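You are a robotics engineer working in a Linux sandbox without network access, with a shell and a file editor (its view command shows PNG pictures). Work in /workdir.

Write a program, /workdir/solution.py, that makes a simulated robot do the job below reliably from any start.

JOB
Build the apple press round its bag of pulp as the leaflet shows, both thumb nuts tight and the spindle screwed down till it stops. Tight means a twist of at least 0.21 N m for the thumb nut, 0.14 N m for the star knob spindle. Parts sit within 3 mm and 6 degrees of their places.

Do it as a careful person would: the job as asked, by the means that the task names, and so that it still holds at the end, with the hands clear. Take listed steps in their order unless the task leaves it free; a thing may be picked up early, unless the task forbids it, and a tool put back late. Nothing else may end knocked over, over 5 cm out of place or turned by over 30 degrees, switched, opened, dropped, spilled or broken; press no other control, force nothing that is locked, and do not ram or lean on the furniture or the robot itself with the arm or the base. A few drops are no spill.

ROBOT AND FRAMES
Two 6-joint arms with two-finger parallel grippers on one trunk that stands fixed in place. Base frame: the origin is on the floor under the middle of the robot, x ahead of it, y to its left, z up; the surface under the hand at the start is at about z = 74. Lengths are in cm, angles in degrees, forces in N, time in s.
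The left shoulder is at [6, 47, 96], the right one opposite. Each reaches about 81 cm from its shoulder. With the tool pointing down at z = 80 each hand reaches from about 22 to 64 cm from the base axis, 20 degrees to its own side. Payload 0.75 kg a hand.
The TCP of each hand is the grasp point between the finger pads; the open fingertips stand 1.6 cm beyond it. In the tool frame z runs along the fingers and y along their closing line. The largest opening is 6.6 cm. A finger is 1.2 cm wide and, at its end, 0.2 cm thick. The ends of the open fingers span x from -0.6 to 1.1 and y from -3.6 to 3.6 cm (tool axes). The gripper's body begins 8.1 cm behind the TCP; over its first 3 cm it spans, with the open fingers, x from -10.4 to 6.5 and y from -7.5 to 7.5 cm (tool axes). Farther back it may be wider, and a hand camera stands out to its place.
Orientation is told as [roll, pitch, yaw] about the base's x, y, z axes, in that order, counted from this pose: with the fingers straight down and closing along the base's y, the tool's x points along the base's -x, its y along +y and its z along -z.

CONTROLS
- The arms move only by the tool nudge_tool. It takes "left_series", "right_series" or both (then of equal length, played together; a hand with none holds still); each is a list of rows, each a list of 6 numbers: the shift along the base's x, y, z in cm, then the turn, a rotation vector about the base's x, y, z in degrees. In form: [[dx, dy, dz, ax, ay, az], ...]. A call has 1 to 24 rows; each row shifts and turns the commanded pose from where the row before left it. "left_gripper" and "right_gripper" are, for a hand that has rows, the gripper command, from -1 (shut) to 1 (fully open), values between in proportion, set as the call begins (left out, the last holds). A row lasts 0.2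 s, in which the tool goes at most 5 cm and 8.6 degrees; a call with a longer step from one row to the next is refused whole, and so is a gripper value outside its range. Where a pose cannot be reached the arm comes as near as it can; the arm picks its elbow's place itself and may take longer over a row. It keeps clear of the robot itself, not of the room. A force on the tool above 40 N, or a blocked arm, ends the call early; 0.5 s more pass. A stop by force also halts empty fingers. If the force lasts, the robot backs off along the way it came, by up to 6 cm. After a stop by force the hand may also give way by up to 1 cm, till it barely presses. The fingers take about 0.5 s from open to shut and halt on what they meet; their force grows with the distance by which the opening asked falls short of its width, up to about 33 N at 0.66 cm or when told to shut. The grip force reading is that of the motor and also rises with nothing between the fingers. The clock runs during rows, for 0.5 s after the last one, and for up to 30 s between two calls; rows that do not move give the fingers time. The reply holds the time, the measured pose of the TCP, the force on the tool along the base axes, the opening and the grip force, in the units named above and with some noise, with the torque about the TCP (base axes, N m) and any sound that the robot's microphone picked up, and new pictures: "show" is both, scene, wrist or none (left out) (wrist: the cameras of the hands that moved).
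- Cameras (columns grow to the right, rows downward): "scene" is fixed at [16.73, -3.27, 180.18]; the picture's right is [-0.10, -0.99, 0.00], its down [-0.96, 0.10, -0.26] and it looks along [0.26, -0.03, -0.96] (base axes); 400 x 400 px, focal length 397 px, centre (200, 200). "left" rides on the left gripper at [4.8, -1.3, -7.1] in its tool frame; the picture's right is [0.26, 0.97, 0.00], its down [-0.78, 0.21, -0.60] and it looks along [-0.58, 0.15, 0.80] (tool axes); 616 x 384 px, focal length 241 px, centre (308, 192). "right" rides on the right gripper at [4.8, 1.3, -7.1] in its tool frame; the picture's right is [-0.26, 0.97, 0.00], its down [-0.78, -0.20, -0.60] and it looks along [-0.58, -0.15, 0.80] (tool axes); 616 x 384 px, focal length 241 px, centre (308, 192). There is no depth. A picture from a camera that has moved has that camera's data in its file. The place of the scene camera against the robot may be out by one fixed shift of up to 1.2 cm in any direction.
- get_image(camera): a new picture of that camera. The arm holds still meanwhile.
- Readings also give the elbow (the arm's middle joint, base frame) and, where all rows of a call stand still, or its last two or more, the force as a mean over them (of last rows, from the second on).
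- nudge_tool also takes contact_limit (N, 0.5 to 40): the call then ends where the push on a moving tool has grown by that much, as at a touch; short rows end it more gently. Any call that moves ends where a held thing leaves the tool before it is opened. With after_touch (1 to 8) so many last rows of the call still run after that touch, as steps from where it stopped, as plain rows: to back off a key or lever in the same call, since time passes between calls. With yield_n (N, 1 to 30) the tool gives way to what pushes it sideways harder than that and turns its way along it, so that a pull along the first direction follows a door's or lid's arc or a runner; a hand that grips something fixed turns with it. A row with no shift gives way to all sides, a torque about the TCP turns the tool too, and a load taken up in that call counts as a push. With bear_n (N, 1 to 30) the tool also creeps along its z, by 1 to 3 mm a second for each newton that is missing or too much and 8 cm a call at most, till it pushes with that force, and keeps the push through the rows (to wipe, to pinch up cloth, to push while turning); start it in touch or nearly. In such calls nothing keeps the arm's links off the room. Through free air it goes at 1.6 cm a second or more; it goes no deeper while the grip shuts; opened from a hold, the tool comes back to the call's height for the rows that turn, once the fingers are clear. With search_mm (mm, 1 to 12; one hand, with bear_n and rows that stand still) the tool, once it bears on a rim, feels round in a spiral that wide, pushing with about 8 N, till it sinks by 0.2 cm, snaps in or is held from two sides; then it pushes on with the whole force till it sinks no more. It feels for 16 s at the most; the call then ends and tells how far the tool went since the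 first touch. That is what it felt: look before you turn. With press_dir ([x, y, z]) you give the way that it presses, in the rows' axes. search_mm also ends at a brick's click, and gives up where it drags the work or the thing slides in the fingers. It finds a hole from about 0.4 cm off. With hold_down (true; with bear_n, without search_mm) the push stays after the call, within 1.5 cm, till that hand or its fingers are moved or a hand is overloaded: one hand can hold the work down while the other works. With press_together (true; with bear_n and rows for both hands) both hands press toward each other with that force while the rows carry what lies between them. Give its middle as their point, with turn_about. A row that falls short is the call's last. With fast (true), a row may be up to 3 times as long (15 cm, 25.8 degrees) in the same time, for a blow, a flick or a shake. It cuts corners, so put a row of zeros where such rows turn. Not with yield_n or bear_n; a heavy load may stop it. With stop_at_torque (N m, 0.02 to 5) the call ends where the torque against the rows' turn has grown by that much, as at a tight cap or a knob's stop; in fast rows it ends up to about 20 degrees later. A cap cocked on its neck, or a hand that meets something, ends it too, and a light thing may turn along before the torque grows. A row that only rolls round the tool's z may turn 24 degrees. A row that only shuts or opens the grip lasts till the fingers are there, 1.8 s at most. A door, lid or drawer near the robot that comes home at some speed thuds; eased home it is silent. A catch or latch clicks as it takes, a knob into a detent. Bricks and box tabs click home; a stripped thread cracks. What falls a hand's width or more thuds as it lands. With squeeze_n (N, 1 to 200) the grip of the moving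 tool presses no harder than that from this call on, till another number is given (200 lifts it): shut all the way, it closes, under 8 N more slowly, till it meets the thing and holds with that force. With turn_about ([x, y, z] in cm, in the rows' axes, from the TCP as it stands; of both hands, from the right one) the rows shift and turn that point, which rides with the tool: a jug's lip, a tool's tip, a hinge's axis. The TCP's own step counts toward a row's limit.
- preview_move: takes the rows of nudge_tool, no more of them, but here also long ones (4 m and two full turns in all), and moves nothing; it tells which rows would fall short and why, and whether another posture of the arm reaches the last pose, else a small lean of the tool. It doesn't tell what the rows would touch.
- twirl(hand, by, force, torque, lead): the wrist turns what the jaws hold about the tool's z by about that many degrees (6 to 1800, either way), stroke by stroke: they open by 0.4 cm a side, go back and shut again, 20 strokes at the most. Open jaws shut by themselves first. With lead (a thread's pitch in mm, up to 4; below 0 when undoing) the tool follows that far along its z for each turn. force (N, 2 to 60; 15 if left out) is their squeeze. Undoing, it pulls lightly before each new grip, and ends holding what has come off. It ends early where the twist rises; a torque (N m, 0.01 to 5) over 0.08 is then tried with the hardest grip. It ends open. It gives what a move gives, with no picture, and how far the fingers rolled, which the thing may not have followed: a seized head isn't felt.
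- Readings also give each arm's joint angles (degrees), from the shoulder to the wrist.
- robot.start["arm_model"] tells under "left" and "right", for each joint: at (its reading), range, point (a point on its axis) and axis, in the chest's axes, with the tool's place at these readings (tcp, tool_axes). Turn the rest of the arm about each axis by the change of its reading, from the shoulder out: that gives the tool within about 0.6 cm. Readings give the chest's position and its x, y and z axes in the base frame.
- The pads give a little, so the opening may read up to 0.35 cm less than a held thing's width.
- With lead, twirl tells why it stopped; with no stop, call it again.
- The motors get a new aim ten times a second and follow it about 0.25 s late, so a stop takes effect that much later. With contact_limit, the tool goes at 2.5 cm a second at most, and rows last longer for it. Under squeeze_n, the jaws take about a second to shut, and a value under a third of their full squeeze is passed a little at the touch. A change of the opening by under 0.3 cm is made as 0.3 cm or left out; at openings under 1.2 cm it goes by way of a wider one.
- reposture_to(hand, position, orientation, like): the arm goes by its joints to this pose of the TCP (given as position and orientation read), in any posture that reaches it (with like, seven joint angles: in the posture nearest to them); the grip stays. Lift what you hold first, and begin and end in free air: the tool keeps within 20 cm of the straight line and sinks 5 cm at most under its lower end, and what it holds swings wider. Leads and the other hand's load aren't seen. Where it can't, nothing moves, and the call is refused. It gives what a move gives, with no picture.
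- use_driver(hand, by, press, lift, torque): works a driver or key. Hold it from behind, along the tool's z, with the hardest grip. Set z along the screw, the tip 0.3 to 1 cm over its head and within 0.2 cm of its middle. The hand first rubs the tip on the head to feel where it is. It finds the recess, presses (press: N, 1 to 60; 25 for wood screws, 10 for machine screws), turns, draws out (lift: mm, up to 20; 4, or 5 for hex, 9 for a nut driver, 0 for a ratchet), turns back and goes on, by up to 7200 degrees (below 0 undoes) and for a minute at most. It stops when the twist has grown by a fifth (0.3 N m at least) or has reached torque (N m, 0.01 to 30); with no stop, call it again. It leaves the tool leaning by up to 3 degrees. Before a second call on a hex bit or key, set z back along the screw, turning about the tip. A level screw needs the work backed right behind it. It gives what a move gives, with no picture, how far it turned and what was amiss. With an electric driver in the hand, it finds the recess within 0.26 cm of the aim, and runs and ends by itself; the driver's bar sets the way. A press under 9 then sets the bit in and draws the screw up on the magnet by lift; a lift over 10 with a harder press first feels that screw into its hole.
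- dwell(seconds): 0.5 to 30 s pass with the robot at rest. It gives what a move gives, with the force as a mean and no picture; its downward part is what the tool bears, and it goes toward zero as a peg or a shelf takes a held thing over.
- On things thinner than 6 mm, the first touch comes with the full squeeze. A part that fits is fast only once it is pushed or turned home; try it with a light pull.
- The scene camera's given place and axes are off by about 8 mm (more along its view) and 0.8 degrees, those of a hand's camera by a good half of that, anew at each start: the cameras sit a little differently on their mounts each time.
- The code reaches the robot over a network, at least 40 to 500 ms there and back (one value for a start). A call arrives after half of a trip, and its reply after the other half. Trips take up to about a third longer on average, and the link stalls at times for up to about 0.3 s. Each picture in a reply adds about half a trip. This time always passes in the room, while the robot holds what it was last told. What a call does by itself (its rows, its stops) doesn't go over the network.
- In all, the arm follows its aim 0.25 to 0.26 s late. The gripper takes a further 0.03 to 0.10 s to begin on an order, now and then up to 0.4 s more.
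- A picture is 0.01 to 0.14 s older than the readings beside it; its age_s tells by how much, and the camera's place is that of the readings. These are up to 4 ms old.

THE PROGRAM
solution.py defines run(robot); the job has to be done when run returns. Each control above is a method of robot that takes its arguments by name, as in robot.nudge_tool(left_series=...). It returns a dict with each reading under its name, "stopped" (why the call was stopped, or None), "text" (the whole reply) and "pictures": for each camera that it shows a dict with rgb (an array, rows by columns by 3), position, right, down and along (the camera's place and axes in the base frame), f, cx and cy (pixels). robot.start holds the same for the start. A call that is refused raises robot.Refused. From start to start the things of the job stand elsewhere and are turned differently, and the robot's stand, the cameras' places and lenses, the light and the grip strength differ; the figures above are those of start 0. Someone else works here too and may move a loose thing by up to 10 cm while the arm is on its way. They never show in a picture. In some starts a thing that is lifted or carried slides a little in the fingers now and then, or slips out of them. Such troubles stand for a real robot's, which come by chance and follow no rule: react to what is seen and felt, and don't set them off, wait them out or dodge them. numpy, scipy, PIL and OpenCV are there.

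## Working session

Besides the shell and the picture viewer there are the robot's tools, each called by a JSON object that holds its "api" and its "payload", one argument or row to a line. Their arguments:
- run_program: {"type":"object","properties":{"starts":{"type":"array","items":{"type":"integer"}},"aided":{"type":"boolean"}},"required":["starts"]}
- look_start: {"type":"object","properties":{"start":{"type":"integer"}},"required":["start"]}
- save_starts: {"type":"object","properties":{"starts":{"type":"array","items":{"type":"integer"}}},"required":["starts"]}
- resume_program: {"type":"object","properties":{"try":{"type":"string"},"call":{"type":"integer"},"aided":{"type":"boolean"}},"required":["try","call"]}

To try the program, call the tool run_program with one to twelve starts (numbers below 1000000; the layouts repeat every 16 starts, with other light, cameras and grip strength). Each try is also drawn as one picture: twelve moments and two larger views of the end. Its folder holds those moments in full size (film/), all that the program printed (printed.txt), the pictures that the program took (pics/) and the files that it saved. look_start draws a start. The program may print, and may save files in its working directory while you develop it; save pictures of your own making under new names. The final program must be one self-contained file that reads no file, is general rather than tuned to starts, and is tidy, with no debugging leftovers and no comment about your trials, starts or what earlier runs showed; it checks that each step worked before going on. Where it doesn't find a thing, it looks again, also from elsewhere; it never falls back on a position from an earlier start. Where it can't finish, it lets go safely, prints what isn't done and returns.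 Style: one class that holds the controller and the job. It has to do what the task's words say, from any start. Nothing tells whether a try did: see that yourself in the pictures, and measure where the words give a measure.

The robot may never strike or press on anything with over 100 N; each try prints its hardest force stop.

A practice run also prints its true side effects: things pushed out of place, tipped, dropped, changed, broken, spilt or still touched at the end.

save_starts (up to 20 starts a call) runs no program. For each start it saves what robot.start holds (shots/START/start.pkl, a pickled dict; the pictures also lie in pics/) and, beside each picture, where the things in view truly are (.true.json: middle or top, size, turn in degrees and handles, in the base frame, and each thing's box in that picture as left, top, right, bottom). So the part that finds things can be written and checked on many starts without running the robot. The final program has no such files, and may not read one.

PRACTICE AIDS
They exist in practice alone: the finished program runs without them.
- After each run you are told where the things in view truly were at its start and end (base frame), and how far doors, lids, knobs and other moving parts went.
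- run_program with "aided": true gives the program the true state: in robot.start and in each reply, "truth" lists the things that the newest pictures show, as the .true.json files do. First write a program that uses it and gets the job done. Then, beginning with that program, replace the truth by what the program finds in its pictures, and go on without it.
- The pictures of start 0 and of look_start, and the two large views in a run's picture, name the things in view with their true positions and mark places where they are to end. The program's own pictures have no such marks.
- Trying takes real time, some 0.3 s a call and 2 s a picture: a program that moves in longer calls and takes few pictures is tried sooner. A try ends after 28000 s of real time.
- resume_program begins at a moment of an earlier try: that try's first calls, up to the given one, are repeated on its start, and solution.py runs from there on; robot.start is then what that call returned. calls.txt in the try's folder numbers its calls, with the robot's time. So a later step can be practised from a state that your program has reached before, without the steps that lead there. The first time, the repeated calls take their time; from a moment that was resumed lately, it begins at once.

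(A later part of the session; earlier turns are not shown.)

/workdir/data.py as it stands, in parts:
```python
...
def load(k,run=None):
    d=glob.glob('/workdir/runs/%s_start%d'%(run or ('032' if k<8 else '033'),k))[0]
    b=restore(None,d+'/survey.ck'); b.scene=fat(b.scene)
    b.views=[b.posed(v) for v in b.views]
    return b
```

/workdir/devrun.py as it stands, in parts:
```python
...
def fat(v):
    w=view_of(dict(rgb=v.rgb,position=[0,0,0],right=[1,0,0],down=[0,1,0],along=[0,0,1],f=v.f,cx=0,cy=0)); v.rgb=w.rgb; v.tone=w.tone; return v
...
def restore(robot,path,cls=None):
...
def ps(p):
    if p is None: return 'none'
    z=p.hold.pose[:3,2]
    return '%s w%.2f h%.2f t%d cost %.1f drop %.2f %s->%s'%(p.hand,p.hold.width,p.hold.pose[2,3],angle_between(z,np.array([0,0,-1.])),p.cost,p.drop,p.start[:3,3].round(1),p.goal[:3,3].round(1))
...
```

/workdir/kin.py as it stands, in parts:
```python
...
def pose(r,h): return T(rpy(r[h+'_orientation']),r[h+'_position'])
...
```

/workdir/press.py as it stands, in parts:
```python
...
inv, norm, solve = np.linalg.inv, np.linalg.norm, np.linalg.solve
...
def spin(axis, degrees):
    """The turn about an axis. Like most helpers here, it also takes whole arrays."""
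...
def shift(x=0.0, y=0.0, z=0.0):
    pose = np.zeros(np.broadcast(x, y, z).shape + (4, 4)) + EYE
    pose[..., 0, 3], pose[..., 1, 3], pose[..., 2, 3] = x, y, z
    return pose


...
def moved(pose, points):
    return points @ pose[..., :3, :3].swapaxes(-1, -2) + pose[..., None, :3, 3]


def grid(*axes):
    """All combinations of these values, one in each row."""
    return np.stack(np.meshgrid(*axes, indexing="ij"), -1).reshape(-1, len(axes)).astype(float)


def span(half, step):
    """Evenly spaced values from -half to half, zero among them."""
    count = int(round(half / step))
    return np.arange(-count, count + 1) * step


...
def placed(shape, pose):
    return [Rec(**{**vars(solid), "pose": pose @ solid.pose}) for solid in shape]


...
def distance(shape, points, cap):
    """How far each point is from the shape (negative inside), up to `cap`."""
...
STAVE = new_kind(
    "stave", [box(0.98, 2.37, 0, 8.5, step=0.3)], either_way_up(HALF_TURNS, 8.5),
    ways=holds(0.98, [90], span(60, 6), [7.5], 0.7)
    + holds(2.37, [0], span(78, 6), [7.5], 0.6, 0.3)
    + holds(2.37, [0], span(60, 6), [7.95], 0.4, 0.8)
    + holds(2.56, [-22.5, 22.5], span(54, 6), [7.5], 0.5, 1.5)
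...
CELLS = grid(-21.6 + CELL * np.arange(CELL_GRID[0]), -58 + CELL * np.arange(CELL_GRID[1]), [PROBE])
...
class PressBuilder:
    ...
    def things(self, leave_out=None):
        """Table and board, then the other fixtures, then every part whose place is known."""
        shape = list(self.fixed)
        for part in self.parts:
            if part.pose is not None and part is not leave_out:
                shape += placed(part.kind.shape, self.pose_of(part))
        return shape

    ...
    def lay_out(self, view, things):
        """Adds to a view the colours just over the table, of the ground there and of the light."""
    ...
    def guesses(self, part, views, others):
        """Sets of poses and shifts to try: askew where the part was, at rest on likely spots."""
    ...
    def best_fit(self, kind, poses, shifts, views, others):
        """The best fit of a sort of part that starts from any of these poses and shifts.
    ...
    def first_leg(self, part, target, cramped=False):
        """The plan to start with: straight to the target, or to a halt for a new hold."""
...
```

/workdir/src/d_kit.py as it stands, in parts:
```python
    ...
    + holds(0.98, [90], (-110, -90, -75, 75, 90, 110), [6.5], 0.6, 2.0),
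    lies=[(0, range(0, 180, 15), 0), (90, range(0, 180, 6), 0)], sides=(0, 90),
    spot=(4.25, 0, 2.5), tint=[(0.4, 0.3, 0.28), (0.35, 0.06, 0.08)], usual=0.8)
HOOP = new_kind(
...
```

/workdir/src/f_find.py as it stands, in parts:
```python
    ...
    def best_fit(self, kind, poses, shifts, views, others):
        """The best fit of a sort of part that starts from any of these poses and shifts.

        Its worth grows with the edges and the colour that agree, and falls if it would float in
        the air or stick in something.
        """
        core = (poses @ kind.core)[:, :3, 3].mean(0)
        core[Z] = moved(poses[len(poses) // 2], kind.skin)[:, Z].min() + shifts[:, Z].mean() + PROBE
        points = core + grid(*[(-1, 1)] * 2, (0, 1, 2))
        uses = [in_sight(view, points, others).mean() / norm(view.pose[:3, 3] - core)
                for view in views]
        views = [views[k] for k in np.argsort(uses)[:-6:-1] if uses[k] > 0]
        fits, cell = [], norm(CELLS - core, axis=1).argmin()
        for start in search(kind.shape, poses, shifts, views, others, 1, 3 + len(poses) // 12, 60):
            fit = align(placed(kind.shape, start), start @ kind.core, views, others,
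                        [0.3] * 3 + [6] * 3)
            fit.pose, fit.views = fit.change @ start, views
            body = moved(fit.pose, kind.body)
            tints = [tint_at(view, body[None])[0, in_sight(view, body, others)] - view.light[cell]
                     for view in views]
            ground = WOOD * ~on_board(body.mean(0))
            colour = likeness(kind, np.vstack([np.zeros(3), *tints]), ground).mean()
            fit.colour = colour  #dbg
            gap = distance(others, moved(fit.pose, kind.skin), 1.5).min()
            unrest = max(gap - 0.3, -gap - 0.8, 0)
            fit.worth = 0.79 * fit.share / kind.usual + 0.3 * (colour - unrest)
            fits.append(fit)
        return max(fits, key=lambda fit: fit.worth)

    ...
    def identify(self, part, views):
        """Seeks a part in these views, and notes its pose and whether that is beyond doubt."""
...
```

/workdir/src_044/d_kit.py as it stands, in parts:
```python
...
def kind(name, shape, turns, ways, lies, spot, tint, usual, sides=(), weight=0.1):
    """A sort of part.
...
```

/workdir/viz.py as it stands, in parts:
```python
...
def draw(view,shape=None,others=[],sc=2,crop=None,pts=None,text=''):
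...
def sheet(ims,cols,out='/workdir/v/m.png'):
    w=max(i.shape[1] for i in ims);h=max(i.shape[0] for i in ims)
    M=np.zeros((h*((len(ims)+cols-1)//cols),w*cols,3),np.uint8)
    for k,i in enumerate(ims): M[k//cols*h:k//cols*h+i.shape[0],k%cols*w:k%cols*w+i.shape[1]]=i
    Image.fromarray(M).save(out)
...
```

{"api": "resume_program", "payload": {
  "try": "047_start49",
  "call": 183,
  "aided": true
}}

```text
start 49: the program ran to its end; ended at 832 s after 145 calls; force stops 0; side effects: press stave1 is still touched; picture: runs/048_start49/film.png
truly, at the start (base frame, cm): stave middle [56.5, 36.0, 79.1], turned -90.0 degrees; stave middle [56.5, 30.2, 79.1], turned -90.0 degrees; stave middle [56.5, 24.4, 79.1], turned -90.0 degrees; stave middle [56.5, 18.6, 79.1], turned -90.0 degrees; stave middle [48.0, 36.0, 79.1], turned -90.0 degrees; stave middle [48.0, 30.2, 79.1], turned -90.0 degrees; stave middle [48.0, 24.4, 79.1], turned -90.0 degrees; stave middle [48.0, 18.6, 79.1], turned -90.0 degrees; stave middle [39.5, 36.0, 79.1], turned -90.0 degrees; stave middle [39.5, 30.2, 79.1], turned -90.0 degrees; steel hoop middle [38.5, -19.5, 75.8], turned -90.0 degrees; apple pulp bag middle [36.6, -33.9, 78.9], turned -48.0 degrees; pressing plate middle [50.5, -17.0, 76.8], turned -90.0 degrees; cross beam middle [58.5, -24.0, 76.9], turned -90.0 degrees; black sleeve middle [34.3, 20.4, 76.7], turned -57.0 degrees; black sleeve middle [52.4, 18.6, 76.7], turned 25.0 degrees
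truly, at the end (base frame, cm): stave middle [53.0, 0.4, 81.7], turned -108.0 degrees; stave middle [60.5, 36.0, 87.1], turned -102.0 degrees; stave middle [56.6, 24.4, 79.1], turned -90.0 degrees; stave middle [56.5, 18.6, 79.1], turned -90.0 degrees; stave middle [48.0, 36.0, 79.1], turned -90.0 degrees; stave middle [48.0, 30.2, 79.1], turned -90.0 degrees; stave middle [48.0, 24.4, 79.1], turned -90.0 degrees; stave middle [48.0, 18.6, 79.1], turned -90.0 degrees; stave middle [39.5, 36.0, 79.1], turned -90.0 degrees; stave middle [39.5, 30.2, 79.1], turned -90.0 degrees; steel hoop middle [38.5, -19.5, 75.8], turned -90.0 degrees; apple pulp bag middle [36.6, -33.9, 78.9], turned -49.0 degrees; pressing plate middle [50.5, -17.0, 76.8], turned -90.0 degrees; cross beam middle [58.5, -24.0, 76.9], turned -90.0 degrees; black sleeve middle [34.3, 20.4, 76.7], turned -57.0 degrees; black sleeve middle [52.4, 18.6, 76.7], turned 25.0 degrees
Trouble: neither hand can take the stave to its place.
Trouble: neither hand can take the stave to its place.
```

```bash
cd /workdir; cat runs/048_start49/log.txt | cut -c1-200 | head -120
```

```text
  fix left 0.71 188 [-0.01  0.05  0.02 -0.06 -0.06  0.03] 
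  fix right 0.72 301 [-0.04 -0.06  0.04  0.13  0.16 -0.04] 
identify stave True False w 0.89 s 0.89 c 0.05 64 1 [ 7.88 28.83  1.53] [0.03 1.   0.03]
  [s1 call 134]
   TRUE stave free 1 [ 8.5 22.4  5.1] minus est [ 0.62 -6.43  3.57] 0
  fix left 0.75 134 [-0.07  0.02 -0.04  0.04  0.05 -0.01] 
  fix left 0.73 105 [ 0.08  0.08 -0.02 -0.04 -0.03  0.05] 
identify stave False False w 0.77 s 0.64 c 0.55 55 2 [5.26 1.18 4.96] [-0.01  0.02  1.  ]
  [s2 call 140]
   TRUE stave free 2 [ 5.  -1.6  7.7] minus est [-0.26 -2.78  2.74] 0
  fix left 0.78 300 [-0.09  0.04 -0.01 -0.04 -0.11  0.05] 
  fix right 0.75 154 [ 0.03 -0.07  0.06  0.04  0.06 -0.08] 
identify stave False False w 0.73 s 0.57 c 0.57 282 4 [ 4.76 -1.49  8.1 ] [-0.   -0.02  1.  ]
  [s3 call 152]
   TRUE stave free 2 [ 5.  -1.6  7.7] minus est [ 0.24 -0.11 -0.4 ] 0
  fix left 0.77 174 [ 0.03  0.   -0.04  0.01  0.02  0.03] 
  fix left 0.78 331 [-0.02  0.01  0.   -0.07  0.02 -0.07] 
identify stave False False w 0.75 s 0.57 c 0.63 317 5 [ 4.77 -1.49  8.09] [-0.01 -0.02  1.  ]
  [s4 call 158]
   TRUE stave free 2 [ 5.  -1.6  7.7] minus est [ 0.23 -0.11 -0.39] 0
  fix left 0.75 123 [ 0.04 -0.03 -0.03  0.04  0.01  0.02] 
  fix left 0.75 303 [ 0.04  0.03 -0.04 -0.04 -0.08  0.03] 
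identify stave False False w 0.75 s 0.57 c 0.63 317 5 [ 4.77 -1.49  8.09] [-0.01 -0.02  1.  ]
  [s5 call 167]
   TRUE stave free 2 [ 5.  -1.6  7.7] minus est [ 0.23 -0.11 -0.39] 0
  fix left 0.84 148 [ 0.01 -0.01  0.05  0.08 -0.05 -0.  ] 
  fix left 0.72 235 [-0.05  0.04 -0.01  0.01 -0.03 -0.02] 
identify stave False False w 0.68 s 0.51 c 0.60 406 5 [ 4.57 -1.44  8.12] [-0.   -0.02  1.  ]
  [s6 call 176]
   TRUE stave free 2 [ 5.  -1.6  7.7] minus est [ 0.43 -0.16 -0.42] 0
  fix left 0.72 198 [ 0.01 -0.03 -0.03 -0.   -0.03 -0.03] 
  fix right 0.67 260 [ 0.03  0.01 -0.13  0.05  0.19  0.03] 
identify stave True True w 0.89 s 0.69 c 0.70 107 3 [ 17.68 -30.17   0.85] [0.02 1.   0.09]
  [s7 call 183]
   TRUE stave free 2 [ 5.  -1.6  7.7] minus est [-12.68  28.57   6.85] 0
TROUBLE neither hand can take the stave to its place [0.9, 6.6]
  fix right 0.67 68 [ 0.2   0.03  0.06 -0.05  0.16  0.03] 
  fix right 0.78 102 [-0.13  0.15  0.09 -0.01  0.   -0.15] BOLD 0.70
identify stave True False w 0.89 s 0.78 c 0.39 47 1 [ 8.08 26.67  4.85] [0.02 0.08 1.  ]
  [s8 call 193]
   TRUE stave free 1 [ 8.5 22.4  5.1] minus est [ 0.42 -4.27  0.25] 0
  fix left 0.66 118 [ 0.04 -0.02 -0.    0.04  0.04  0.01] 
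  fix left 0.76 303 [-0.03 -0.02  0.02 -0.   -0.08 -0.03] 
identify stave True False w 0.88 s 0.89 c 0.00 96 1 [ 0.89 -3.58  7.42] [-0.01  0.    1.  ]
  [s9 call 201]
   TRUE stave free 1 [ 5.  -1.6  7.7] minus est [4.11 1.98 0.28] 0
  fix right 0.72 311 [-0.01  0.01  0.03 -0.03  0.05 -0.12] 
  fix left 0.86 113 [ 0.02  0.    0.   -0.03 -0.03  0.08] 
identify stave True True w 0.88 s 0.67 c 0.72 125 2 [  8.75 -11.67   1.4 ] [ 0.01  1.   -0.  ]
  [s10 call 208]
   TRUE stave free 2 [ 5.  -1.6  7.7] minus est [-3.75 10.07  6.3 ] 0
TROUBLE neither hand can take the stave to its place [0.9, 6.6]
  fix right 0.69 183 [ 0.03  0.02  0.04  0.06  0.03 -0.03] 
  fix left 0.84 170 [-0.03  0.02  0.08  0.04 -0.05 -0.02] 
identify stave True False w 0.98 s 0.84 c 0.50 49 1 [ -2.03 -39.41   5.1 ] [-0.01  0.01  1.  ]
  [s11 call 218]
   TRUE stave free 1 [ 5.5 -5.9 13.7] minus est [ 7.53 33.51  8.6 ] 58
  fix right 0.71 379 [-0.05  0.05  0.01  0.04  0.06 -0.07] 
  fix right 0.69 59 [ 0.07  0.06  0.03 -0.06  0.05  0.04] 
identify stave True False w 0.82 s 0.72 c 0.37 73 1 [ 4.48 -1.72  7.79] [-0.02 -0.01  1.  ]
  [s12 call 225]
   TRUE stave free 1 [ 5.  -1.6  7.7] minus est [ 0.52  0.12 -0.09] 0
  fix left 0.64 221 [-0.04  0.04 -0.03  0.01  0.04 -0.01] 
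  fix right 0.67 199 [ 0.02  0.03  0.03 -0.01  0.09 -0.1 ] 
identify stave True False w 0.82 s 0.62 c 0.70 49 2 [ 8.66 26.91  4.51] [-0.03  0.19  0.98]
  [s13 call 232]
   TRUE stave free 2 [ 8.5 22.4  5.1] minus est [-0.16 -4.51  0.59] 0
  fix left 0.73 309 [-0.02 -0.02  0.03 -0.08 -0.05 -0.02] 
  fix left 0.75 148 [ 0.02  0.   -0.02  0.01 -0.04 -0.  ] 
identify stave True False w 0.79 s 0.67 c 0.45 164 4 [ 8.52 23.33  5.94] [-0.06  0.28  0.96]
  [s14 call 238]
   TRUE stave free 2 [ 8.6 23.1  5.4] minus est [ 0.08 -0.23 -0.54] 11
  fix left 0.78 93 [ 0.05 -0.03  0.01  0.03  0.04  0.08] 
  fix left 0.74 128 [ 0.01 -0.01 -0.01  0.01  0.03 -0.03] 
identify stave False False w 0.74 s 0.64 c 0.36 247 5 [ 8.64 23.09  5.44] [0.03 0.21 0.98]
  [s15 call 245]
   TRUE stave free 2 [ 8.6 23.1  5.4] minus est [-0.04  0.01 -0.04] 11
  fix left 0.76 189 [ 0.02 -0.03 -0.01 -0.02 -0.01  0.03] 
  fix left 0.74 148 [-0.04  0.02  0.01 -0.02 -0.02 -0.  ] 
identify stave False False w 0.69 s 0.56 c 0.49 353 5 [ 8.53 22.38  5.12] [ 0.01 -0.01  1.  ]
  [s16 call 251]
   TRUE stave free 2 [ 8.6 22.4  5.1] minus est [ 0.07  0.02 -0.02] 0
  fix left 0.76 171 [ 0.   -0.   -0.02  0.05  0.07 -0.01] 
  fix right 0.71 225 [-0.02  0.    0.03  0.05 -0.02 -0.04] 
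identify stave False False w 0.69 s 0.56 c 0.49 353 5 [ 8.53 22.38  5.12] [ 0.01 -0.01  1.  ]
  [s17 call 258]
   TRUE stave free 2 [ 8.6 22.4  5.1] minus est [ 0.07  0.02 -0.02] 0
  fix left 0.77 194 [ 0.01 -0.01  0.   -0.03 -0.01 -0.03] 
  fix left 0.73 206 [-0.01  0.05 -0.02 -0.01 -0.03  0.02] 
identify stave False False w 0.69 s 0.55 c 0.50 337 5 [ 8.48 22.95  6.37] [-0.04  0.08  1.  ]
  [s18 call 267]
   TRUE stave free 2 [ 8.6 22.4  5.1] minus est [ 0.12 -0.55 -1.27] 0
Traceback (most recent call last):
  File "/workdir/devrun.py", line 58, in run
    try: f(robot)
         ~^^^^^^^
  File "solution.py", line 10, in run
    b.install(part,target)
    ~~~~~~~~~^^^^^^^^^^^^^
  File "/workdir/press.py", line 1794, in install
    self.seek(part)
    ~~~~~~~~~^^^^^^
  File "/workdir/press.py", line 1366, in seek
    raise LookupError(f"the {part.kind.name} is nowhere to be seen")
LookupError: the stave is nowhere to be seen

END calls 267 wall 645 cpu 246
```

View /workdir/runs/048_start49/film.png

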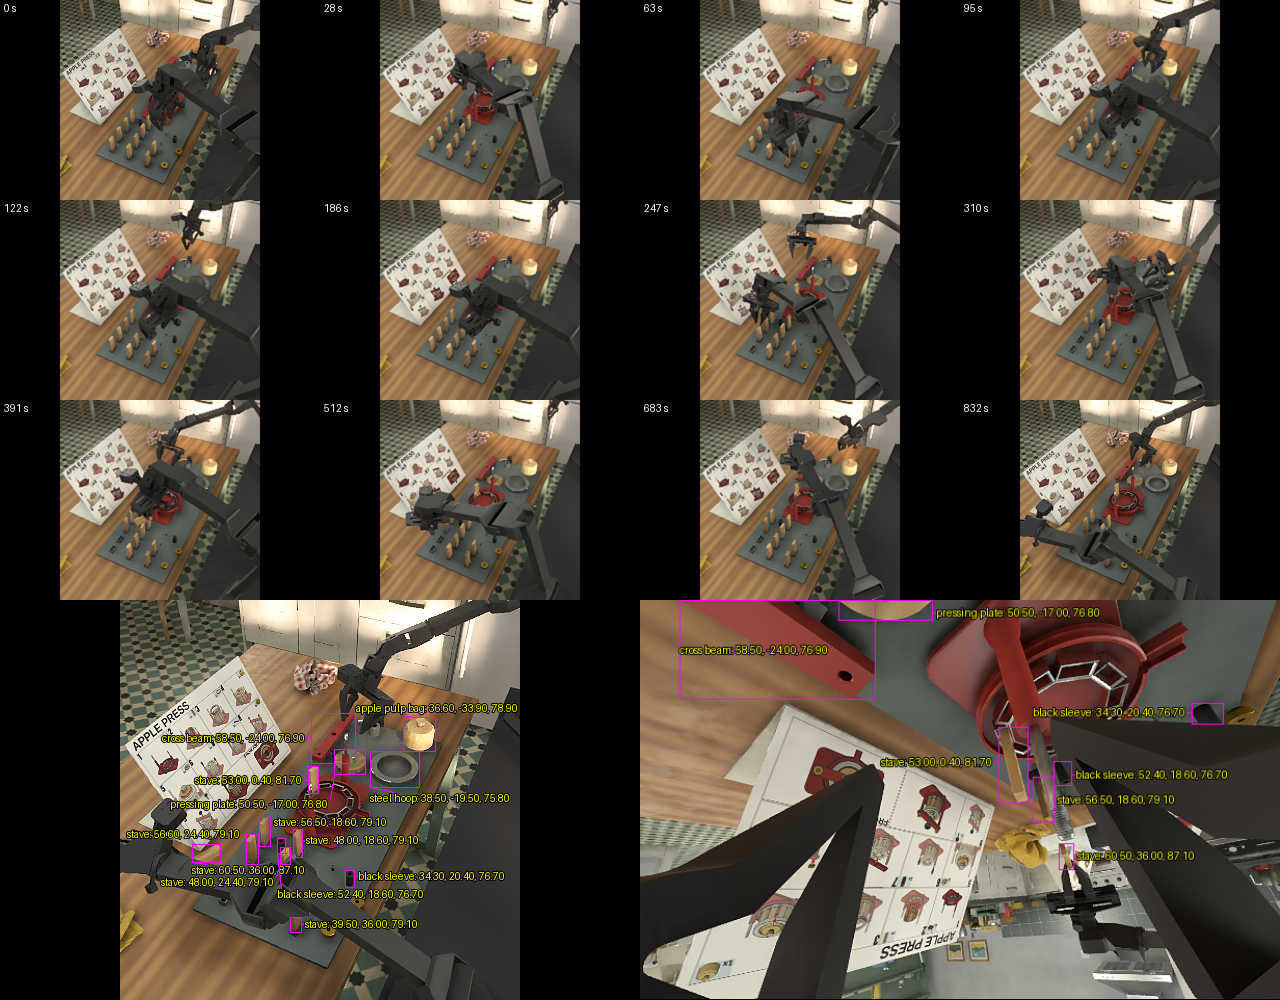

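{"api": "resume_program", "payload": {
  "try": "047_start49",
  "call": 187,
  "aided": true
}}

```text
start 49: the program ran to its end; ended at 848 s after 269 calls; force stops 0; side effects: none; picture: runs/049_start49/film.png
truly, at the start (base frame, cm): stave middle [56.5, 36.0, 79.1], turned -90.0 degrees; stave middle [56.5, 30.2, 79.1], turned -90.0 degrees; stave middle [56.5, 24.4, 79.1], turned -90.0 degrees; stave middle [56.5, 18.6, 79.1], turned -90.0 degrees; stave middle [48.0, 36.0, 79.1], turned -90.0 degrees; stave middle [48.0, 30.2, 79.1], turned -90.0 degrees; stave middle [48.0, 24.4, 79.1], turned -90.0 degrees; stave middle [48.0, 18.6, 79.1], turned -90.0 degrees; stave middle [39.5, 36.0, 79.1], turned -90.0 degrees; stave middle [39.5, 30.2, 79.1], turned -90.0 degrees; steel hoop middle [38.5, -19.5, 75.8], turned -90.0 degrees; apple pulp bag middle [36.6, -33.9, 78.9], turned -48.0 degrees; pressing plate middle [50.5, -17.0, 76.8], turned -90.0 degrees; cross beam middle [58.5, -24.0, 76.9], turned -90.0 degrees; black sleeve middle [34.3, 20.4, 76.7], turned -57.0 degrees; black sleeve middle [52.4, 18.6, 76.7], turned 25.0 degrees
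truly, at the end (base frame, cm): stave middle [52.1, 15.4, 76.3], turned -149.0 degrees; stave middle [53.0, 3.6, 81.7], turned 109.0 degrees; stave middle [51.1, -2.3, 81.7], turned -144.0 degrees; stave middle [56.5, 18.6, 79.1], turned -90.0 degrees; stave middle [48.0, 36.0, 79.1], turned -90.0 degrees; stave middle [48.0, 30.2, 79.1], turned -90.0 degrees; stave middle [48.0, 24.4, 79.1], turned -90.0 degrees; stave middle [48.0, 18.6, 79.1], turned -90.0 degrees; stave middle [39.5, 36.0, 79.1], turned -90.0 degrees; stave middle [39.5, 30.2, 79.1], turned -90.0 degrees; steel hoop middle [38.5, -19.5, 75.8], turned -90.0 degrees; apple pulp bag middle [36.6, -33.9, 78.9], turned -49.0 degrees; pressing plate middle [50.5, -17.0, 76.8], turned -90.0 degrees; cross beam middle [58.5, -24.0, 76.9], turned -90.0 degrees; black sleeve middle [34.3, 20.4, 76.7], turned -57.0 degrees; black sleeve middle [52.6, 18.7, 76.8], turned 26.0 degrees
Trouble: the stave has slid in the fingers.
Trouble: the stave has slid in the fingers.
Trouble: the stave doesn't go in.
```

```bash
cd /workdir; cat runs/049_start49/log.txt | grep -v "^  fix" | cut -c1-200 | head -120
```

```text
identify stave True False w 0.89 s 0.67 c 0.76 103 2 [5.06 0.51 7.84] [0.01 0.17 0.99]
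  [s1 call 134]
   TRUE stave free 2 [ 5.  -1.6  7.7] minus est [-0.06 -2.11 -0.14] 0
identify stave False False w 0.70 s 0.50 c 0.69 201 4 [ 4.91 -0.62  8.09] [-0.01  0.11  0.99]
  [s2 call 143]
   TRUE stave free 2 [ 5.  -1.6  7.7] minus est [ 0.09 -0.98 -0.39] 0
identify stave False False w 0.62 s 0.56 c 0.29 186 4 [6.05 0.57 5.12] [-0.01 -0.01  1.  ]
  [s3 call 153]
   TRUE stave free 2 [ 5.  -1.6  7.7] minus est [-1.05 -2.17  2.58] 0
identify stave False False w 0.67 s 0.50 c 0.56 364 5 [ 4.67 -1.44  8.24] [0.01 0.   1.  ]
  [s4 call 160]
   TRUE stave free 2 [ 5.  -1.6  7.7] minus est [ 0.33 -0.16 -0.54] 0
identify stave True False w 0.81 s 0.60 c 0.73 367 5 [ 4.86 -1.55  7.76] [ 0.   -0.02  1.  ]
  [s5 call 168]
   TRUE stave free 2 [ 5.  -1.6  7.7] minus est [ 0.14 -0.05 -0.06] 0
identify stave True True w 0.95 s 0.72 c 0.81 277 5 [ 4.98 -1.6   7.77] [ 0.   -0.01  1.  ]
  [s6 call 176]
   TRUE stave free 2 [ 5.  -1.6  7.7] minus est [ 0.02 -0.   -0.07] 0
MOVE stave left w2.37 h9.03 t36 cost 9.4 drop 0.70 [ 5.  -1.6  3.5]->[5.  1.6 3.5]
part [-0.06 -0.03 -0.01 -0.37 -0.09  0.12] 0.81 92
  [s7 call 184]
   TRUE stave free 1 [ 5.  -1.6  7.7] minus est [ 0.08  0.   -0.06] 0
shut 2.3 2.37 [-0.11 -0.1   0.04]
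lift [ 0.04 -0.02  0.56] 2.3 [ 1.3 -0.2 -4. ]
watch 5.927725445505689 222 [20.85 13.64 -2.13] 0.7253814593957656
grip [-0.15 -0.08 -0.09 -0.39  0.79 -0.95] 0.68 190
  [s8 call 202]
   TRUE stave held 2 [ 5.   1.6 10.3] minus est [-0.05  0.01  0.06] 1
enter [0. 0. 0.] [0. 0. 0.] [-0.18 -0.23 -0.5 ] [ 2.4 -2.6  8. ]
  push [-0.28 -0.09 -0.48] [-1.5  2.7  9.8]
enter [-0.17 -0.06  0.  ] [0. 0. 0.] [ 0.07  0.05 -0.43] [ 3.9 -5.5  8.9]
  push [ 0.05  0.06 -0.42] [ 0.7 -0.2  9. ]
enter [-0.14 -0.02  0.  ] [0. 0. 0.] [ 0.09 -0.05 -0.44] [ 4.3 -5.8  9.7]
  push [ 0.02 -0.03 -0.43] [-7.1  7.8  7.8]
watch 6.260643267365623 303 [ 12.17  24.34 -12.63] 0.8013335724527365
grip [ 1.9  -0.08  0.91  0.14 -7.24  0.23] 0.72 167
  [s9 call 222]
   TRUE stave held 2 [4.6 1.6 7.8] minus est [ 0.03  0.12 -0.06] 7
TROUBLE the stave has slid in the fingers [2.3, 6.6]
MOVE stave left w2.40 h10.67 t29 cost 8.3 drop 0.00 [ 8.5 28.2  0.8]->[ 8.5 28.2  0.8]
watch 5.735770496542802 305 [ 11.79  38.13 -18.52] 0.5696961166015289
grip [-1.6   0.05 -0.75 -0.21 -2.69  0.64] 0.61 165
  [s10 call 235]
   TRUE stave held 2 [ 9.7 28.2  9.2] minus est [-0.04 -0.1   0.39] 0
TROUBLE the stave has slid in the fingers [2.3, 6.6]
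MOVE stave left w2.40 h9.28 t26 cost 8.3 drop 0.00 [ 8.5 28.2  0.8]->[ 8.5 28.2  0.8]
watch 6.014927503769596 0 [ 12.37  38.39 -18.25] 0.5732047514991028
grip [-0.24 -0.03 -0.19 -0.11  2.31 -0.07] 0.73 182
  [s11 call 240]
   TRUE stave held 2 [ 8.4 28.2  7.9] minus est [ 0.05 -0.01  0.05] 3
enter [0. 0. 0.] [0. 0. 0.] [-0.02  0.04 -0.23] [ 0.2 -0.8  2.4]
grip [ 0.01 -0.03 -0.02 -0.05  0.46  0.18] 0.78 136
  [s12 call 247]
   TRUE stave held 2 [ 8.5 28.1  5.4] minus est [ 0.04 -0.06  0.08] 0
seat [-0.06 -0.03  0.22] (0, 0, 0) [ 1.1 -0.9  2.6]
grip [ 0.04 -0.06 -0.1  -0.12 -0.98  0.11] 0.78 137
  [s13 call 250]
   TRUE stave held 2 [ 8.4 28.1  5.1] minus est [ 0.03 -0.01 -0.06] 0
seat [-0.07 -0.09  0.06] [0. 0. 0.] [-1.7  0.   4.3]
part [-0.13 -0.1   0.07 -0.03 -0.14 -0.4 ] 0.77 185
  [s14 call 254]
   TRUE stave free 2 [ 8.4 28.1  5.1] minus est [ 0.04 -0.   -0.07] 0
MOVE stave left w0.98 h8.23 t18 cost 5.7 drop 0.70 [ 8.4 28.1  0.9]->[5.  1.6 3.5]
part [0.05 0.06 0.   0.14 0.27 0.47] 0.81 46
  [s15 call 259]
   TRUE stave free 1 [ 8.4 28.1  5.1] minus est [-0.03 -0.05 -0.07] 0
shut 0.9 0.98 [ 0.03 -0.02  0.08]
lift [ 0.03  0.03 -0.02] 0.9 [ 1.1 -1.6 -3.9]
watch 3.6268176955171763 126 [20.29  0.58 -5.4 ] 0.19637856159223072
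grip [-0.43 -0.33  1.95 -1.54 16.77  1.18] 0.5 156
  [s16 call 280]
   TRUE stave held 2 [5.  2.8 7.9] minus est [-0.77  2.2  -0.62] 18
watch 3.641267384153511 176 [19.89  6.48 -1.79] -0.004276885728469354
grip [-0.13 -0.3   1.82 -1.07 15.27 -0.05] 0.56 162
  [s17 call 287]
   TRUE stave held 2 [5.1 2.7 7.9] minus est [-0.72  2.19 -0.66] 17
enter [0. 0. 0.] [0. 0. 0.] [-0.29  0.5  -1.45] [-5.2  2.9 12.4]
  push [-0.58  0.74 -1.35] [ 1.4 -2.  13.6]
enter [-0.35  0.45  0.  ] [-0.07  0.14  0.  ] [ 0.69 -0.4   0.25] [-3.4  0.7  4.9]
grip [ 0.91 -0.19 -0.62 -0.24  0.22 -0.71] 0.51 127
grip [ 0.93 -0.02 -0.62  0.64  0.23  0.79] 0.46 123
  [s18 call 297]
   TRUE stave held 2 [5.6 1.8 7.8] minus est [ 0.94  0.27 -1.28] 9
seat [-0.7   0.56  0.46] (0, 0, 0) [-3.4  0.7  4.9]
grip [ 0.86 -0.18 -0.7   0.38  1.39 -1.66] 0.46 130
grip [-1.17 -0.22 -1.91  0.13  0.5  -0.93] 0.46 113
  [s19 call 299]
   TRUE stave held 2 [ 4.   3.3 11.7] minus est [-0.06 -0.53  2.07] 84
seat [-0.72  0.55  0.42] [0. 0. 0.] [-3.4  0.7  4.9]
watch 3.4039750255828753 77 [ 22.21  -4.6  -10.52] 0.26674004587964467
grip [-0.95  0.05  1.38  0.6   3.11  2.55] 0.49 148
  [s20 call 307]
   TRUE stave held 2 [5.4 1.7 7.8] minus est [ 0.29 -0.1  -0.78] 7
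enter [0. 0. 0.] [0. 0. 0.] [-0.24  0.16 -1.03] [-2.3  3.   8.1]
  push [-0.49  0.39 -1.05] [-2.3  1.9 10.2]
enter [-0.29  0.23  0.  ] [-0.19  0.19  0.  ] [-0.06  0.07 -1.04] [ 0.8 -0.5  8.1]
  push [-0.26  0.3  -1.03] [-0.2  0.4 10.3]
enter [-0.45  0.41  0.  ] [-0.19 -0.19  0.  ] [ 0.04 -0.18 -1.1 ] [ 4.  -3.2 11.9]
  push [-0.16 -0.18 -1.1 ] [-2.   3.1 13.2]
enter [-0.55  0.3   0.  ] [ 0.19 -0.19  0.  ] [ 0.33 -0.18 -1.13] [-4.1  3.5  9. ]
  push [-0.07  0.02 -1.07] [ 3.  -1.  14.6]
enter [-0.59  0.32  0.  ] [0.19 0.19 0.  ] [ 0.33  0.11 -1.05] [-1.9  0.7  8.2]
  push [-0.02  0.19 -1.03] [ 3.9 -2.9 13.9]
watch 3.295572390655283 171 [19.28  6.33 -5.4 ] 0.1687616246805911
TROUBLE the stave doesn't go in [0.9, 6.6]
MOVE stave left w1.00 h8.31 t18 cost 4.8 drop 0.70 [5.  1.6 3.5]->[5.  1.6 3.5]
watch 2.7642606181831226 0 [19.22  6.08 -5.66] 0.17743004838642765
grip [-0.34  0.    0.86 -0.25 -0.59 -1.23] 0.6 135
  [s21 call 339]
   TRUE stave held 2 [5.  1.6 7.7] minus est [-0.08 -0.04 -1.2 ] 0
enter [0. 0. 0.] [0. 0. 0.] [ 0.03 -0.06 -0.21] [ 0.  -0.3  2.5]
grip [ 0.03 -0.01  0.01 -0.66 -0.41 -1.94] 0.61 107
grip [-0.26 -0.19  0.88  0.46 -0.65 -1.52] 0.7 109
  [s22 call 346]
   TRUE stave held 2 [5.1 1.6 7.7] minus est [-0.24 -0.09  0.02] 1
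seat [ 0.29  0.1  -0.07] (0, 0, 0) [ 3.6 -1.3  4.8]
part [-0.02 -0.03  0.09  0.17  0.06  1.1 ] 0.83 116
  [s23 call 350]
   TRUE stave free 2 [5.  1.6 7.7] minus est [-0.03  0.   -0.14] 0
MOVE stave left w2.37 h9.07 t30 cost 4.9 drop 0.70 [ 8.5 22.4  0.8]->[ 3.1 -4.3  3.5]
```

```bash
cd /workdir; cat sv.py; python sv.py 049_start49 1 2 6 -r; cat runs/049_start49/log.txt | grep -v "^  fix" | cut -c1-200 | tail -n +121 | head -40
```

```text
"""sv.py RUN n1 n2 ... : shows stored fits"""
from devrun import *
import glob
d=sorted(glob.glob('/workdir/runs/%s*'%sys.argv[1]))[0]; ims=[]; raw='-r' in sys.argv; wide='-w' in sys.argv
for n in [a for a in sys.argv[2:] if a[0]!='-']:
    D=pickle.load(open(d+'/s/%03d.pkl'%int(n),'rb')); K=getattr(press,D['kind'].upper()); S=placed(K.shape,D['pose']); P=moved(D['pose'],K.skin); c=(P.max(0)+P.min(0))/2; r=norm(P-c,axis=1).max()*1.25+.8
    for v in D['views']:
        v=fat(v)
        if wide: ims.append(draw(v,None if raw else S+fixtures(),D['others'],sc=1.4,text=n+v.hand))
        else: ims.append(draw(v,None if raw else S,fixtures()+D['others'],sc=min(8,200/(r*241/norm(v.pose[:3,3]-c))),crop=(c,200),text=n+v.hand))
sheet(ims,min(len(ims),2 if wide else 4))
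part [ 0.04 -0.03  0.   -0.19 -0.31  0.36] 0.77 90
  [s24 call 356]
   TRUE stave free 1 [ 8.5 22.4  5.1] minus est [-0.01  0.01 -0.  ] 0
shut 2.3 2.37 [ 0.06 -0.05  0.12]
lift [-0.06  0.08  0.15] 2.3 [ 0.7 -0.4 -4.4]
watch 2.3691699629490337 436 [-5.21 18.32 -8.84] -0.14676476248823
grip [ 0.01 -0.08 -0.14 -0.6  -0.28  0.44] 0.8 200
  [s25 call 376]
   TRUE stave held 2 [ 3.1 -4.2 10.1] minus est [-0.   -0.08 -0.04] 1
enter [0. 0. 0.] [0. 0. 0.] [0.07 0.07 0.  ] [ 1.  -0.3  2.3]
grip [ 0.02  0.02  0.01 -0.07 -0.97 -0.33] 0.76 168
  [s26 call 381]
   TRUE stave held 2 [ 3.1 -4.3  8.4] minus est [-0.02  0.05 -0.01] 1
seat [ 0.02 -0.14  0.66] (0, 0, 0) [ 1.  -0.3  2.3]
part [ 0.03 -0.11 -0.   -0.81 -0.65 -0.54] 0.78 185
  [s27 call 385]
   TRUE stave free 2 [ 3.1 -4.3  7.7] minus est [ 0.    0.03 -0.05] 0
END calls 391 wall 552 cpu 106
```

View /workdir/v/m.png

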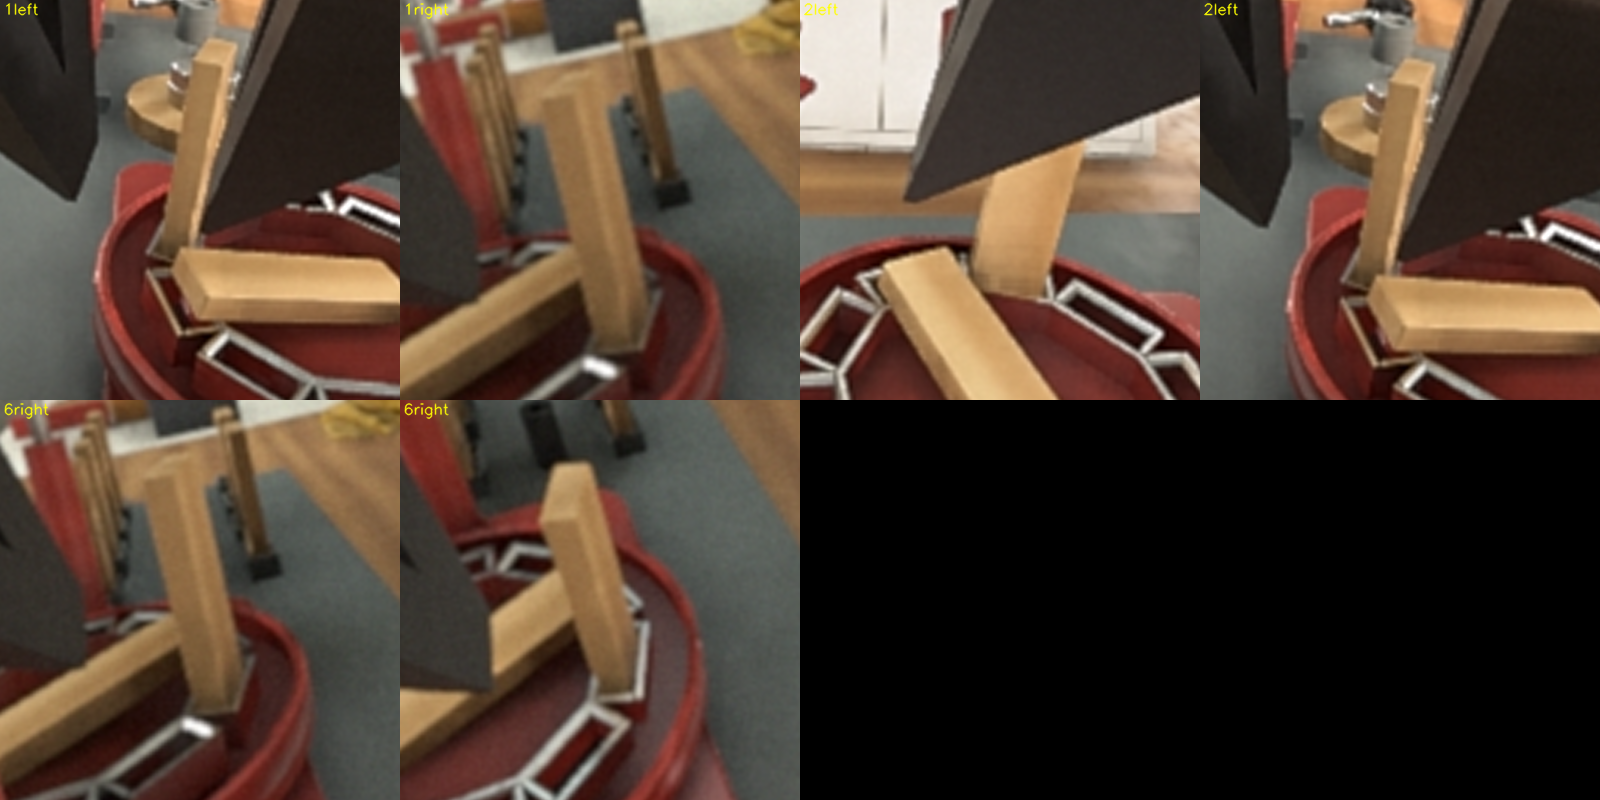

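```bash
cd /workdir; python - <<'E'
def sub(path, old, new, n=1):
    s=open(path).read(); assert s.count(old)==n, (path, old, s.count(old)); open(path,'w').write(s.replace(old,new))
sub('src/f_find.py', '''            unrest = max(gap - 0.3, -gap - 0.8, 0)
''', '''            buried = distance(solids, (fit.pose @ kind.core)[None, :3, 3], 1)[0] < 0
            unrest = max(gap - 0.3, -gap - 0.8, 2 * buried)
''')
sub('src/f_find.py', '''        fits, cell = [], norm(CELLS - core, axis=1).argmin()
''', '''        fits, cell = [], norm(CELLS - core, axis=1).argmin()
        solids = others[:2] + others[len(self.fixed):]
''')
sub('src/d_kit.py', '''    lies=[(0, range(0, 180, 15), 0), (90, range(0, 180, 6), 0)], sides=(0, 90),
''', '''    lies=[(0, range(0, 180, 15), 0), (90, range(0, 180, 6), 0), (81, range(0, 360, 6), 0)],
    sides=(0, 90),
''')
E
./build.sh; cat > t54.py <<'E'
from devrun import *
press.log=print; press.show=lambda *a: None
b=restore(None,'runs/047_start49/step0.ck')
steps=list(b.steps()); part,target=steps[1]
part.haunts=[target.pose,part.pose]; part.pose=target.pose
views=[]
for n in 1,2,3,4,5,6:
    D=pickle.load(open('runs/049_start49/s/%03d.pkl'%n,'rb'))
    for v in D['views']:
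        if not any(np.allclose(v.pose,w.pose) for w in views): views.append(fat(v))
    part.looks=n; t=time.time(); b.identify(part,views); print(len(views),time.time()-t)
    if part.sure: break
print(part.pose)
t=time.time(); print(ps(b.first_leg(part,target)),time.time()-t)
E
OMP_NUM_THREADS=1 python t54.py
```

```text
undefined set() unused set()
unknown attrs set() 2018 lines
identify stave True False w 0.89 s 0.67 c 0.76 103 2 [5.06 0.51 7.84] [0.01 0.17 0.99]
2 7.14113450050354
identify stave False False w 0.74 s 0.54 c 0.66 149 3 [5.08 0.01 7.91] [0.01 0.22 0.98]
3 14.86553430557251
identify stave False False w 0.68 s 0.59 c 0.31 226 2 [14.53 19.39  2.23] [-0.08  0.99  0.14]
4 20.968060731887817
identify stave False False w 0.68 s 0.59 c 0.31 226 2 [14.53 19.39  2.23] [-0.08  0.99  0.14]
4 22.08404564857483
identify stave False False w 0.68 s 0.59 c 0.31 226 2 [14.53 19.39  2.23] [-0.08  0.99  0.14]
4 25.2630832195282
identify stave False False w 0.65 s 0.50 c 0.54 194 5 [4.9  1.04 5.06] [0.   0.01 1.  ]
5 27.721198081970215
[[ 0.95 -0.32  0.01  5.02]
 [ 0.31  0.94  0.17 -0.22]
 [-0.06 -0.16  0.99  3.66]
 [ 0.    0.    0.    1.  ]]
right w2.56 h8.97 t42 cost 15.7 drop 0.70 [ 5.  -0.2  3.7]->[5.  1.6 3.5] 14.533129930496216
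```

```bash
cd /workdir; cat > t55.py <<'E'
from devrun import *
press.log=print; press.show=lambda *a: None
b=restore(None,'runs/047_start49/step0.ck')
steps=list(b.steps()); part,target=steps[1]
part.haunts=[]; part.pose=None
views=[]
for n in 1,2,3,4,5,6:
    D=pickle.load(open('runs/049_start49/s/%03d.pkl'%n,'rb'))
    for v in D['views']:
        if not any(np.allclose(v.pose,w.pose) for w in views): views.append(fat(v))
part.looks=3; others=b.things(part)
for v in views: b.lay_out(v,others[2:])
F=[]
for poses,shifts in list(b.guesses(part,views,others))[-9:]:
    f=b.best_fit(STAVE,poses,shifts,views,others); F.append(f)
    print("w %.2f s %.2f c %.2f"%(f.worth,f.share,f.colour),f.count,len(f.views),(f.pose@STAVE.middle)[:3,3],f.pose[:3,2])
f=max(F,key=lambda f:f.worth); S=placed(STAVE.shape,f.pose)
sheet([draw(v,S,others,sc=5,crop=(np.array([1,0,5.]),250),text=v.hand) for v in views],3)
E
OMP_NUM_THREADS=1 python t55.py
```

```text
w 0.40 s 0.29 c 0.39 458 5 [-1.32 -1.57  4.66] [-0.9  -0.41  0.15]
w 0.36 s 0.28 c 0.27 349 5 [-1.88 -0.19  7.79] [0.01 0.01 1.  ]
w 0.39 s 0.29 c 0.33 343 4 [-1.47  2.04  4.61] [0.1  0.98 0.18]
w 0.37 s 0.36 c 0.07 202 5 [-1.56 -4.75  8.52] [ 0. -0.  1.]
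w 0.41 s 0.31 c 0.34 408 5 [ 1.17 -1.17  7.7 ] [ 0.01 -0.02  1.  ]
w 0.42 s 0.40 c 0.10 303 5 [-0.81  4.31  8.88] [-0.01  0.    1.  ]
w 0.44 s 0.37 c 0.25 465 5 [ 3.31 -1.36  5.15] [ 1.    0.01 -0.04]
w 0.58 s 0.43 c 0.51 372 5 [ 4.71 -0.32  8.17] [-0.01  0.    1.  ]
w 0.55 s 0.38 c 0.57 426 5 [3.39 1.48 5.43] [-0.99  0.01  0.12]
```

View /workdir/v/m.png

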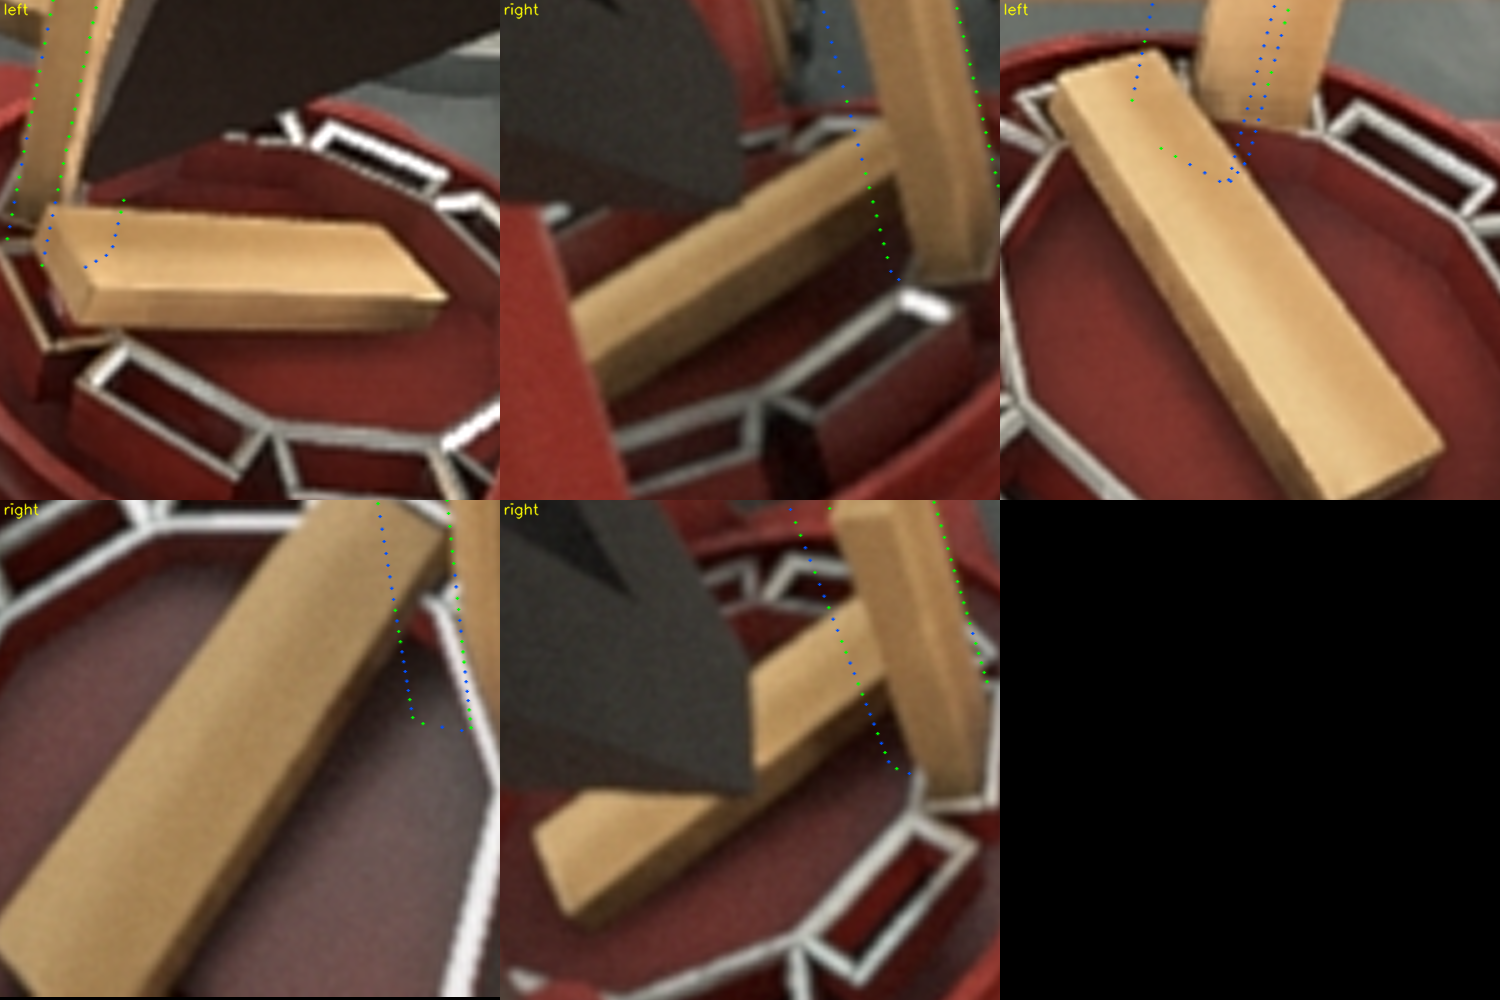

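```bash
cd /workdir; cat >> t55.py <<'E'
oth=[s for s in others if not (s.kind=='drum' and s.z0==1.5)]
g=grid(range(170,215,3),range(60,91,3))
poses=shift(1.5,0.5,4.2)@spin(Z,g[:,0]-180)@spin(Y,g[:,1])@shift(z=-4.25)
f=b.best_fit(STAVE,poses,grid(span(1.6,.2),span(1.6,.2),span(1,.2)),views,oth)
print("w %.2f s %.2f c %.2f"%(f.worth,f.share,f.colour),f.count,len(f.views),(f.pose@STAVE.middle)[:3,3],f.pose[:3,:3],moved(f.pose,STAVE.skin)[:,2].min())
S=placed(STAVE.shape,f.pose)
sheet([draw(v,S,oth,sc=5,crop=(np.array([1,0,5.]),250),text=v.hand) for v in views],3)
E
sed -i 's/\[-9:\]/[-1:]/' t55.py; OMP_NUM_THREADS=1 python t55.py
```

```text
w 0.55 s 0.38 c 0.57 426 5 [3.39 1.48 5.43] [-0.99  0.01  0.12]
w 1.04 s 0.84 c 0.72 438 5 [1.08 0.41 4.72] [[ 0.16 -0.31  0.94]
 [ 0.06  0.95  0.31]
 [-0.98  0.01  0.17]] 3.496364886155426
```

```bash
cd /workdir; grep -l "identify\|take_stock" t*.py; for f in $(grep -l "identify\|take_stock" t*.py | tail -4); do echo "== $f"; head -30 $f; done
```

```text
t13.py
t28.py
t54.py
== t13.py
from data import *
L=[]
press.log=lambda *a: L.append(a) if a[0] in('identify',) else None
press.show=lambda *a: None
for k in [int(a) for a in sys.argv[1:] if a[0]!='-']:
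    L.clear(); b=load(k); t=time.time(); b.take_stock(b.views); old=pickle.load(open('v/found%d.pkl'%k,'rb'))[0]
    d=[min(norm(((p.pose-o[1])@p.kind.middle)[:3,3]) for o in old if o[0]==p.kind.name and o[1] is not None) if p.pose is not None else 99 for p in b.parts[10:]]
    print(k,round(time.time()-t),' '.join('%s%s%s'%(p.kind.name[:3],'' if p.sure else '?','' if e<.3 else '(%.1f)'%e) for p,e in zip(b.parts[10:],d)),flush=True)
== t28.py
from t23 import *
press.log=lambda *a: print(*a); press.show=lambda *a: None
b,part,target=state('036',31,10); part.pose=target.pose
V=[fat(v) for n in (78,79) for v in pickle.load(open('runs/036_start31/s/%03d.pkl'%n,'rb'))['views']]
t=time.time(); b.identify(part,V); print(time.time()-t, ps(b.first_leg(part,target)))
V=[fat(v) for n in (72,74) for v in pickle.load(open('runs/036_start31/s/%03d.pkl'%n,'rb'))['views']]
part.pose=pickle.load(open('runs/036_start31/s/074.pkl','rb'))['pose']
for p,t in list(b.steps())[:10]:
    fit=b.match(p,V,t.pose,(.1,.1,.1,2,3,2),spin(Y,span(10,1)),np.zeros((1,3))); print('%.2f'%fit.share,fit.count,((fit.pose-t.pose)@STAVE.middle)[:3,3],end='|')
== t54.py
from devrun import *
press.log=print; press.show=lambda *a: None
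b=restore(None,'runs/047_start49/step0.ck')
steps=list(b.steps()); part,target=steps[1]
part.haunts=[target.pose,part.pose]; part.pose=target.pose
views=[]
for n in 1,2,3,4,5,6:
    D=pickle.load(open('runs/049_start49/s/%03d.pkl'%n,'rb'))
    for v in D['views']:
        if not any(np.allclose(v.pose,w.pose) for w in views): views.append(fat(v))
    part.looks=n; t=time.time(); b.identify(part,views); print(len(views),time.time()-t)
    if part.sure: break
print(part.pose)
t=time.time(); print(ps(b.first_leg(part,target)),time.time()-t)
```

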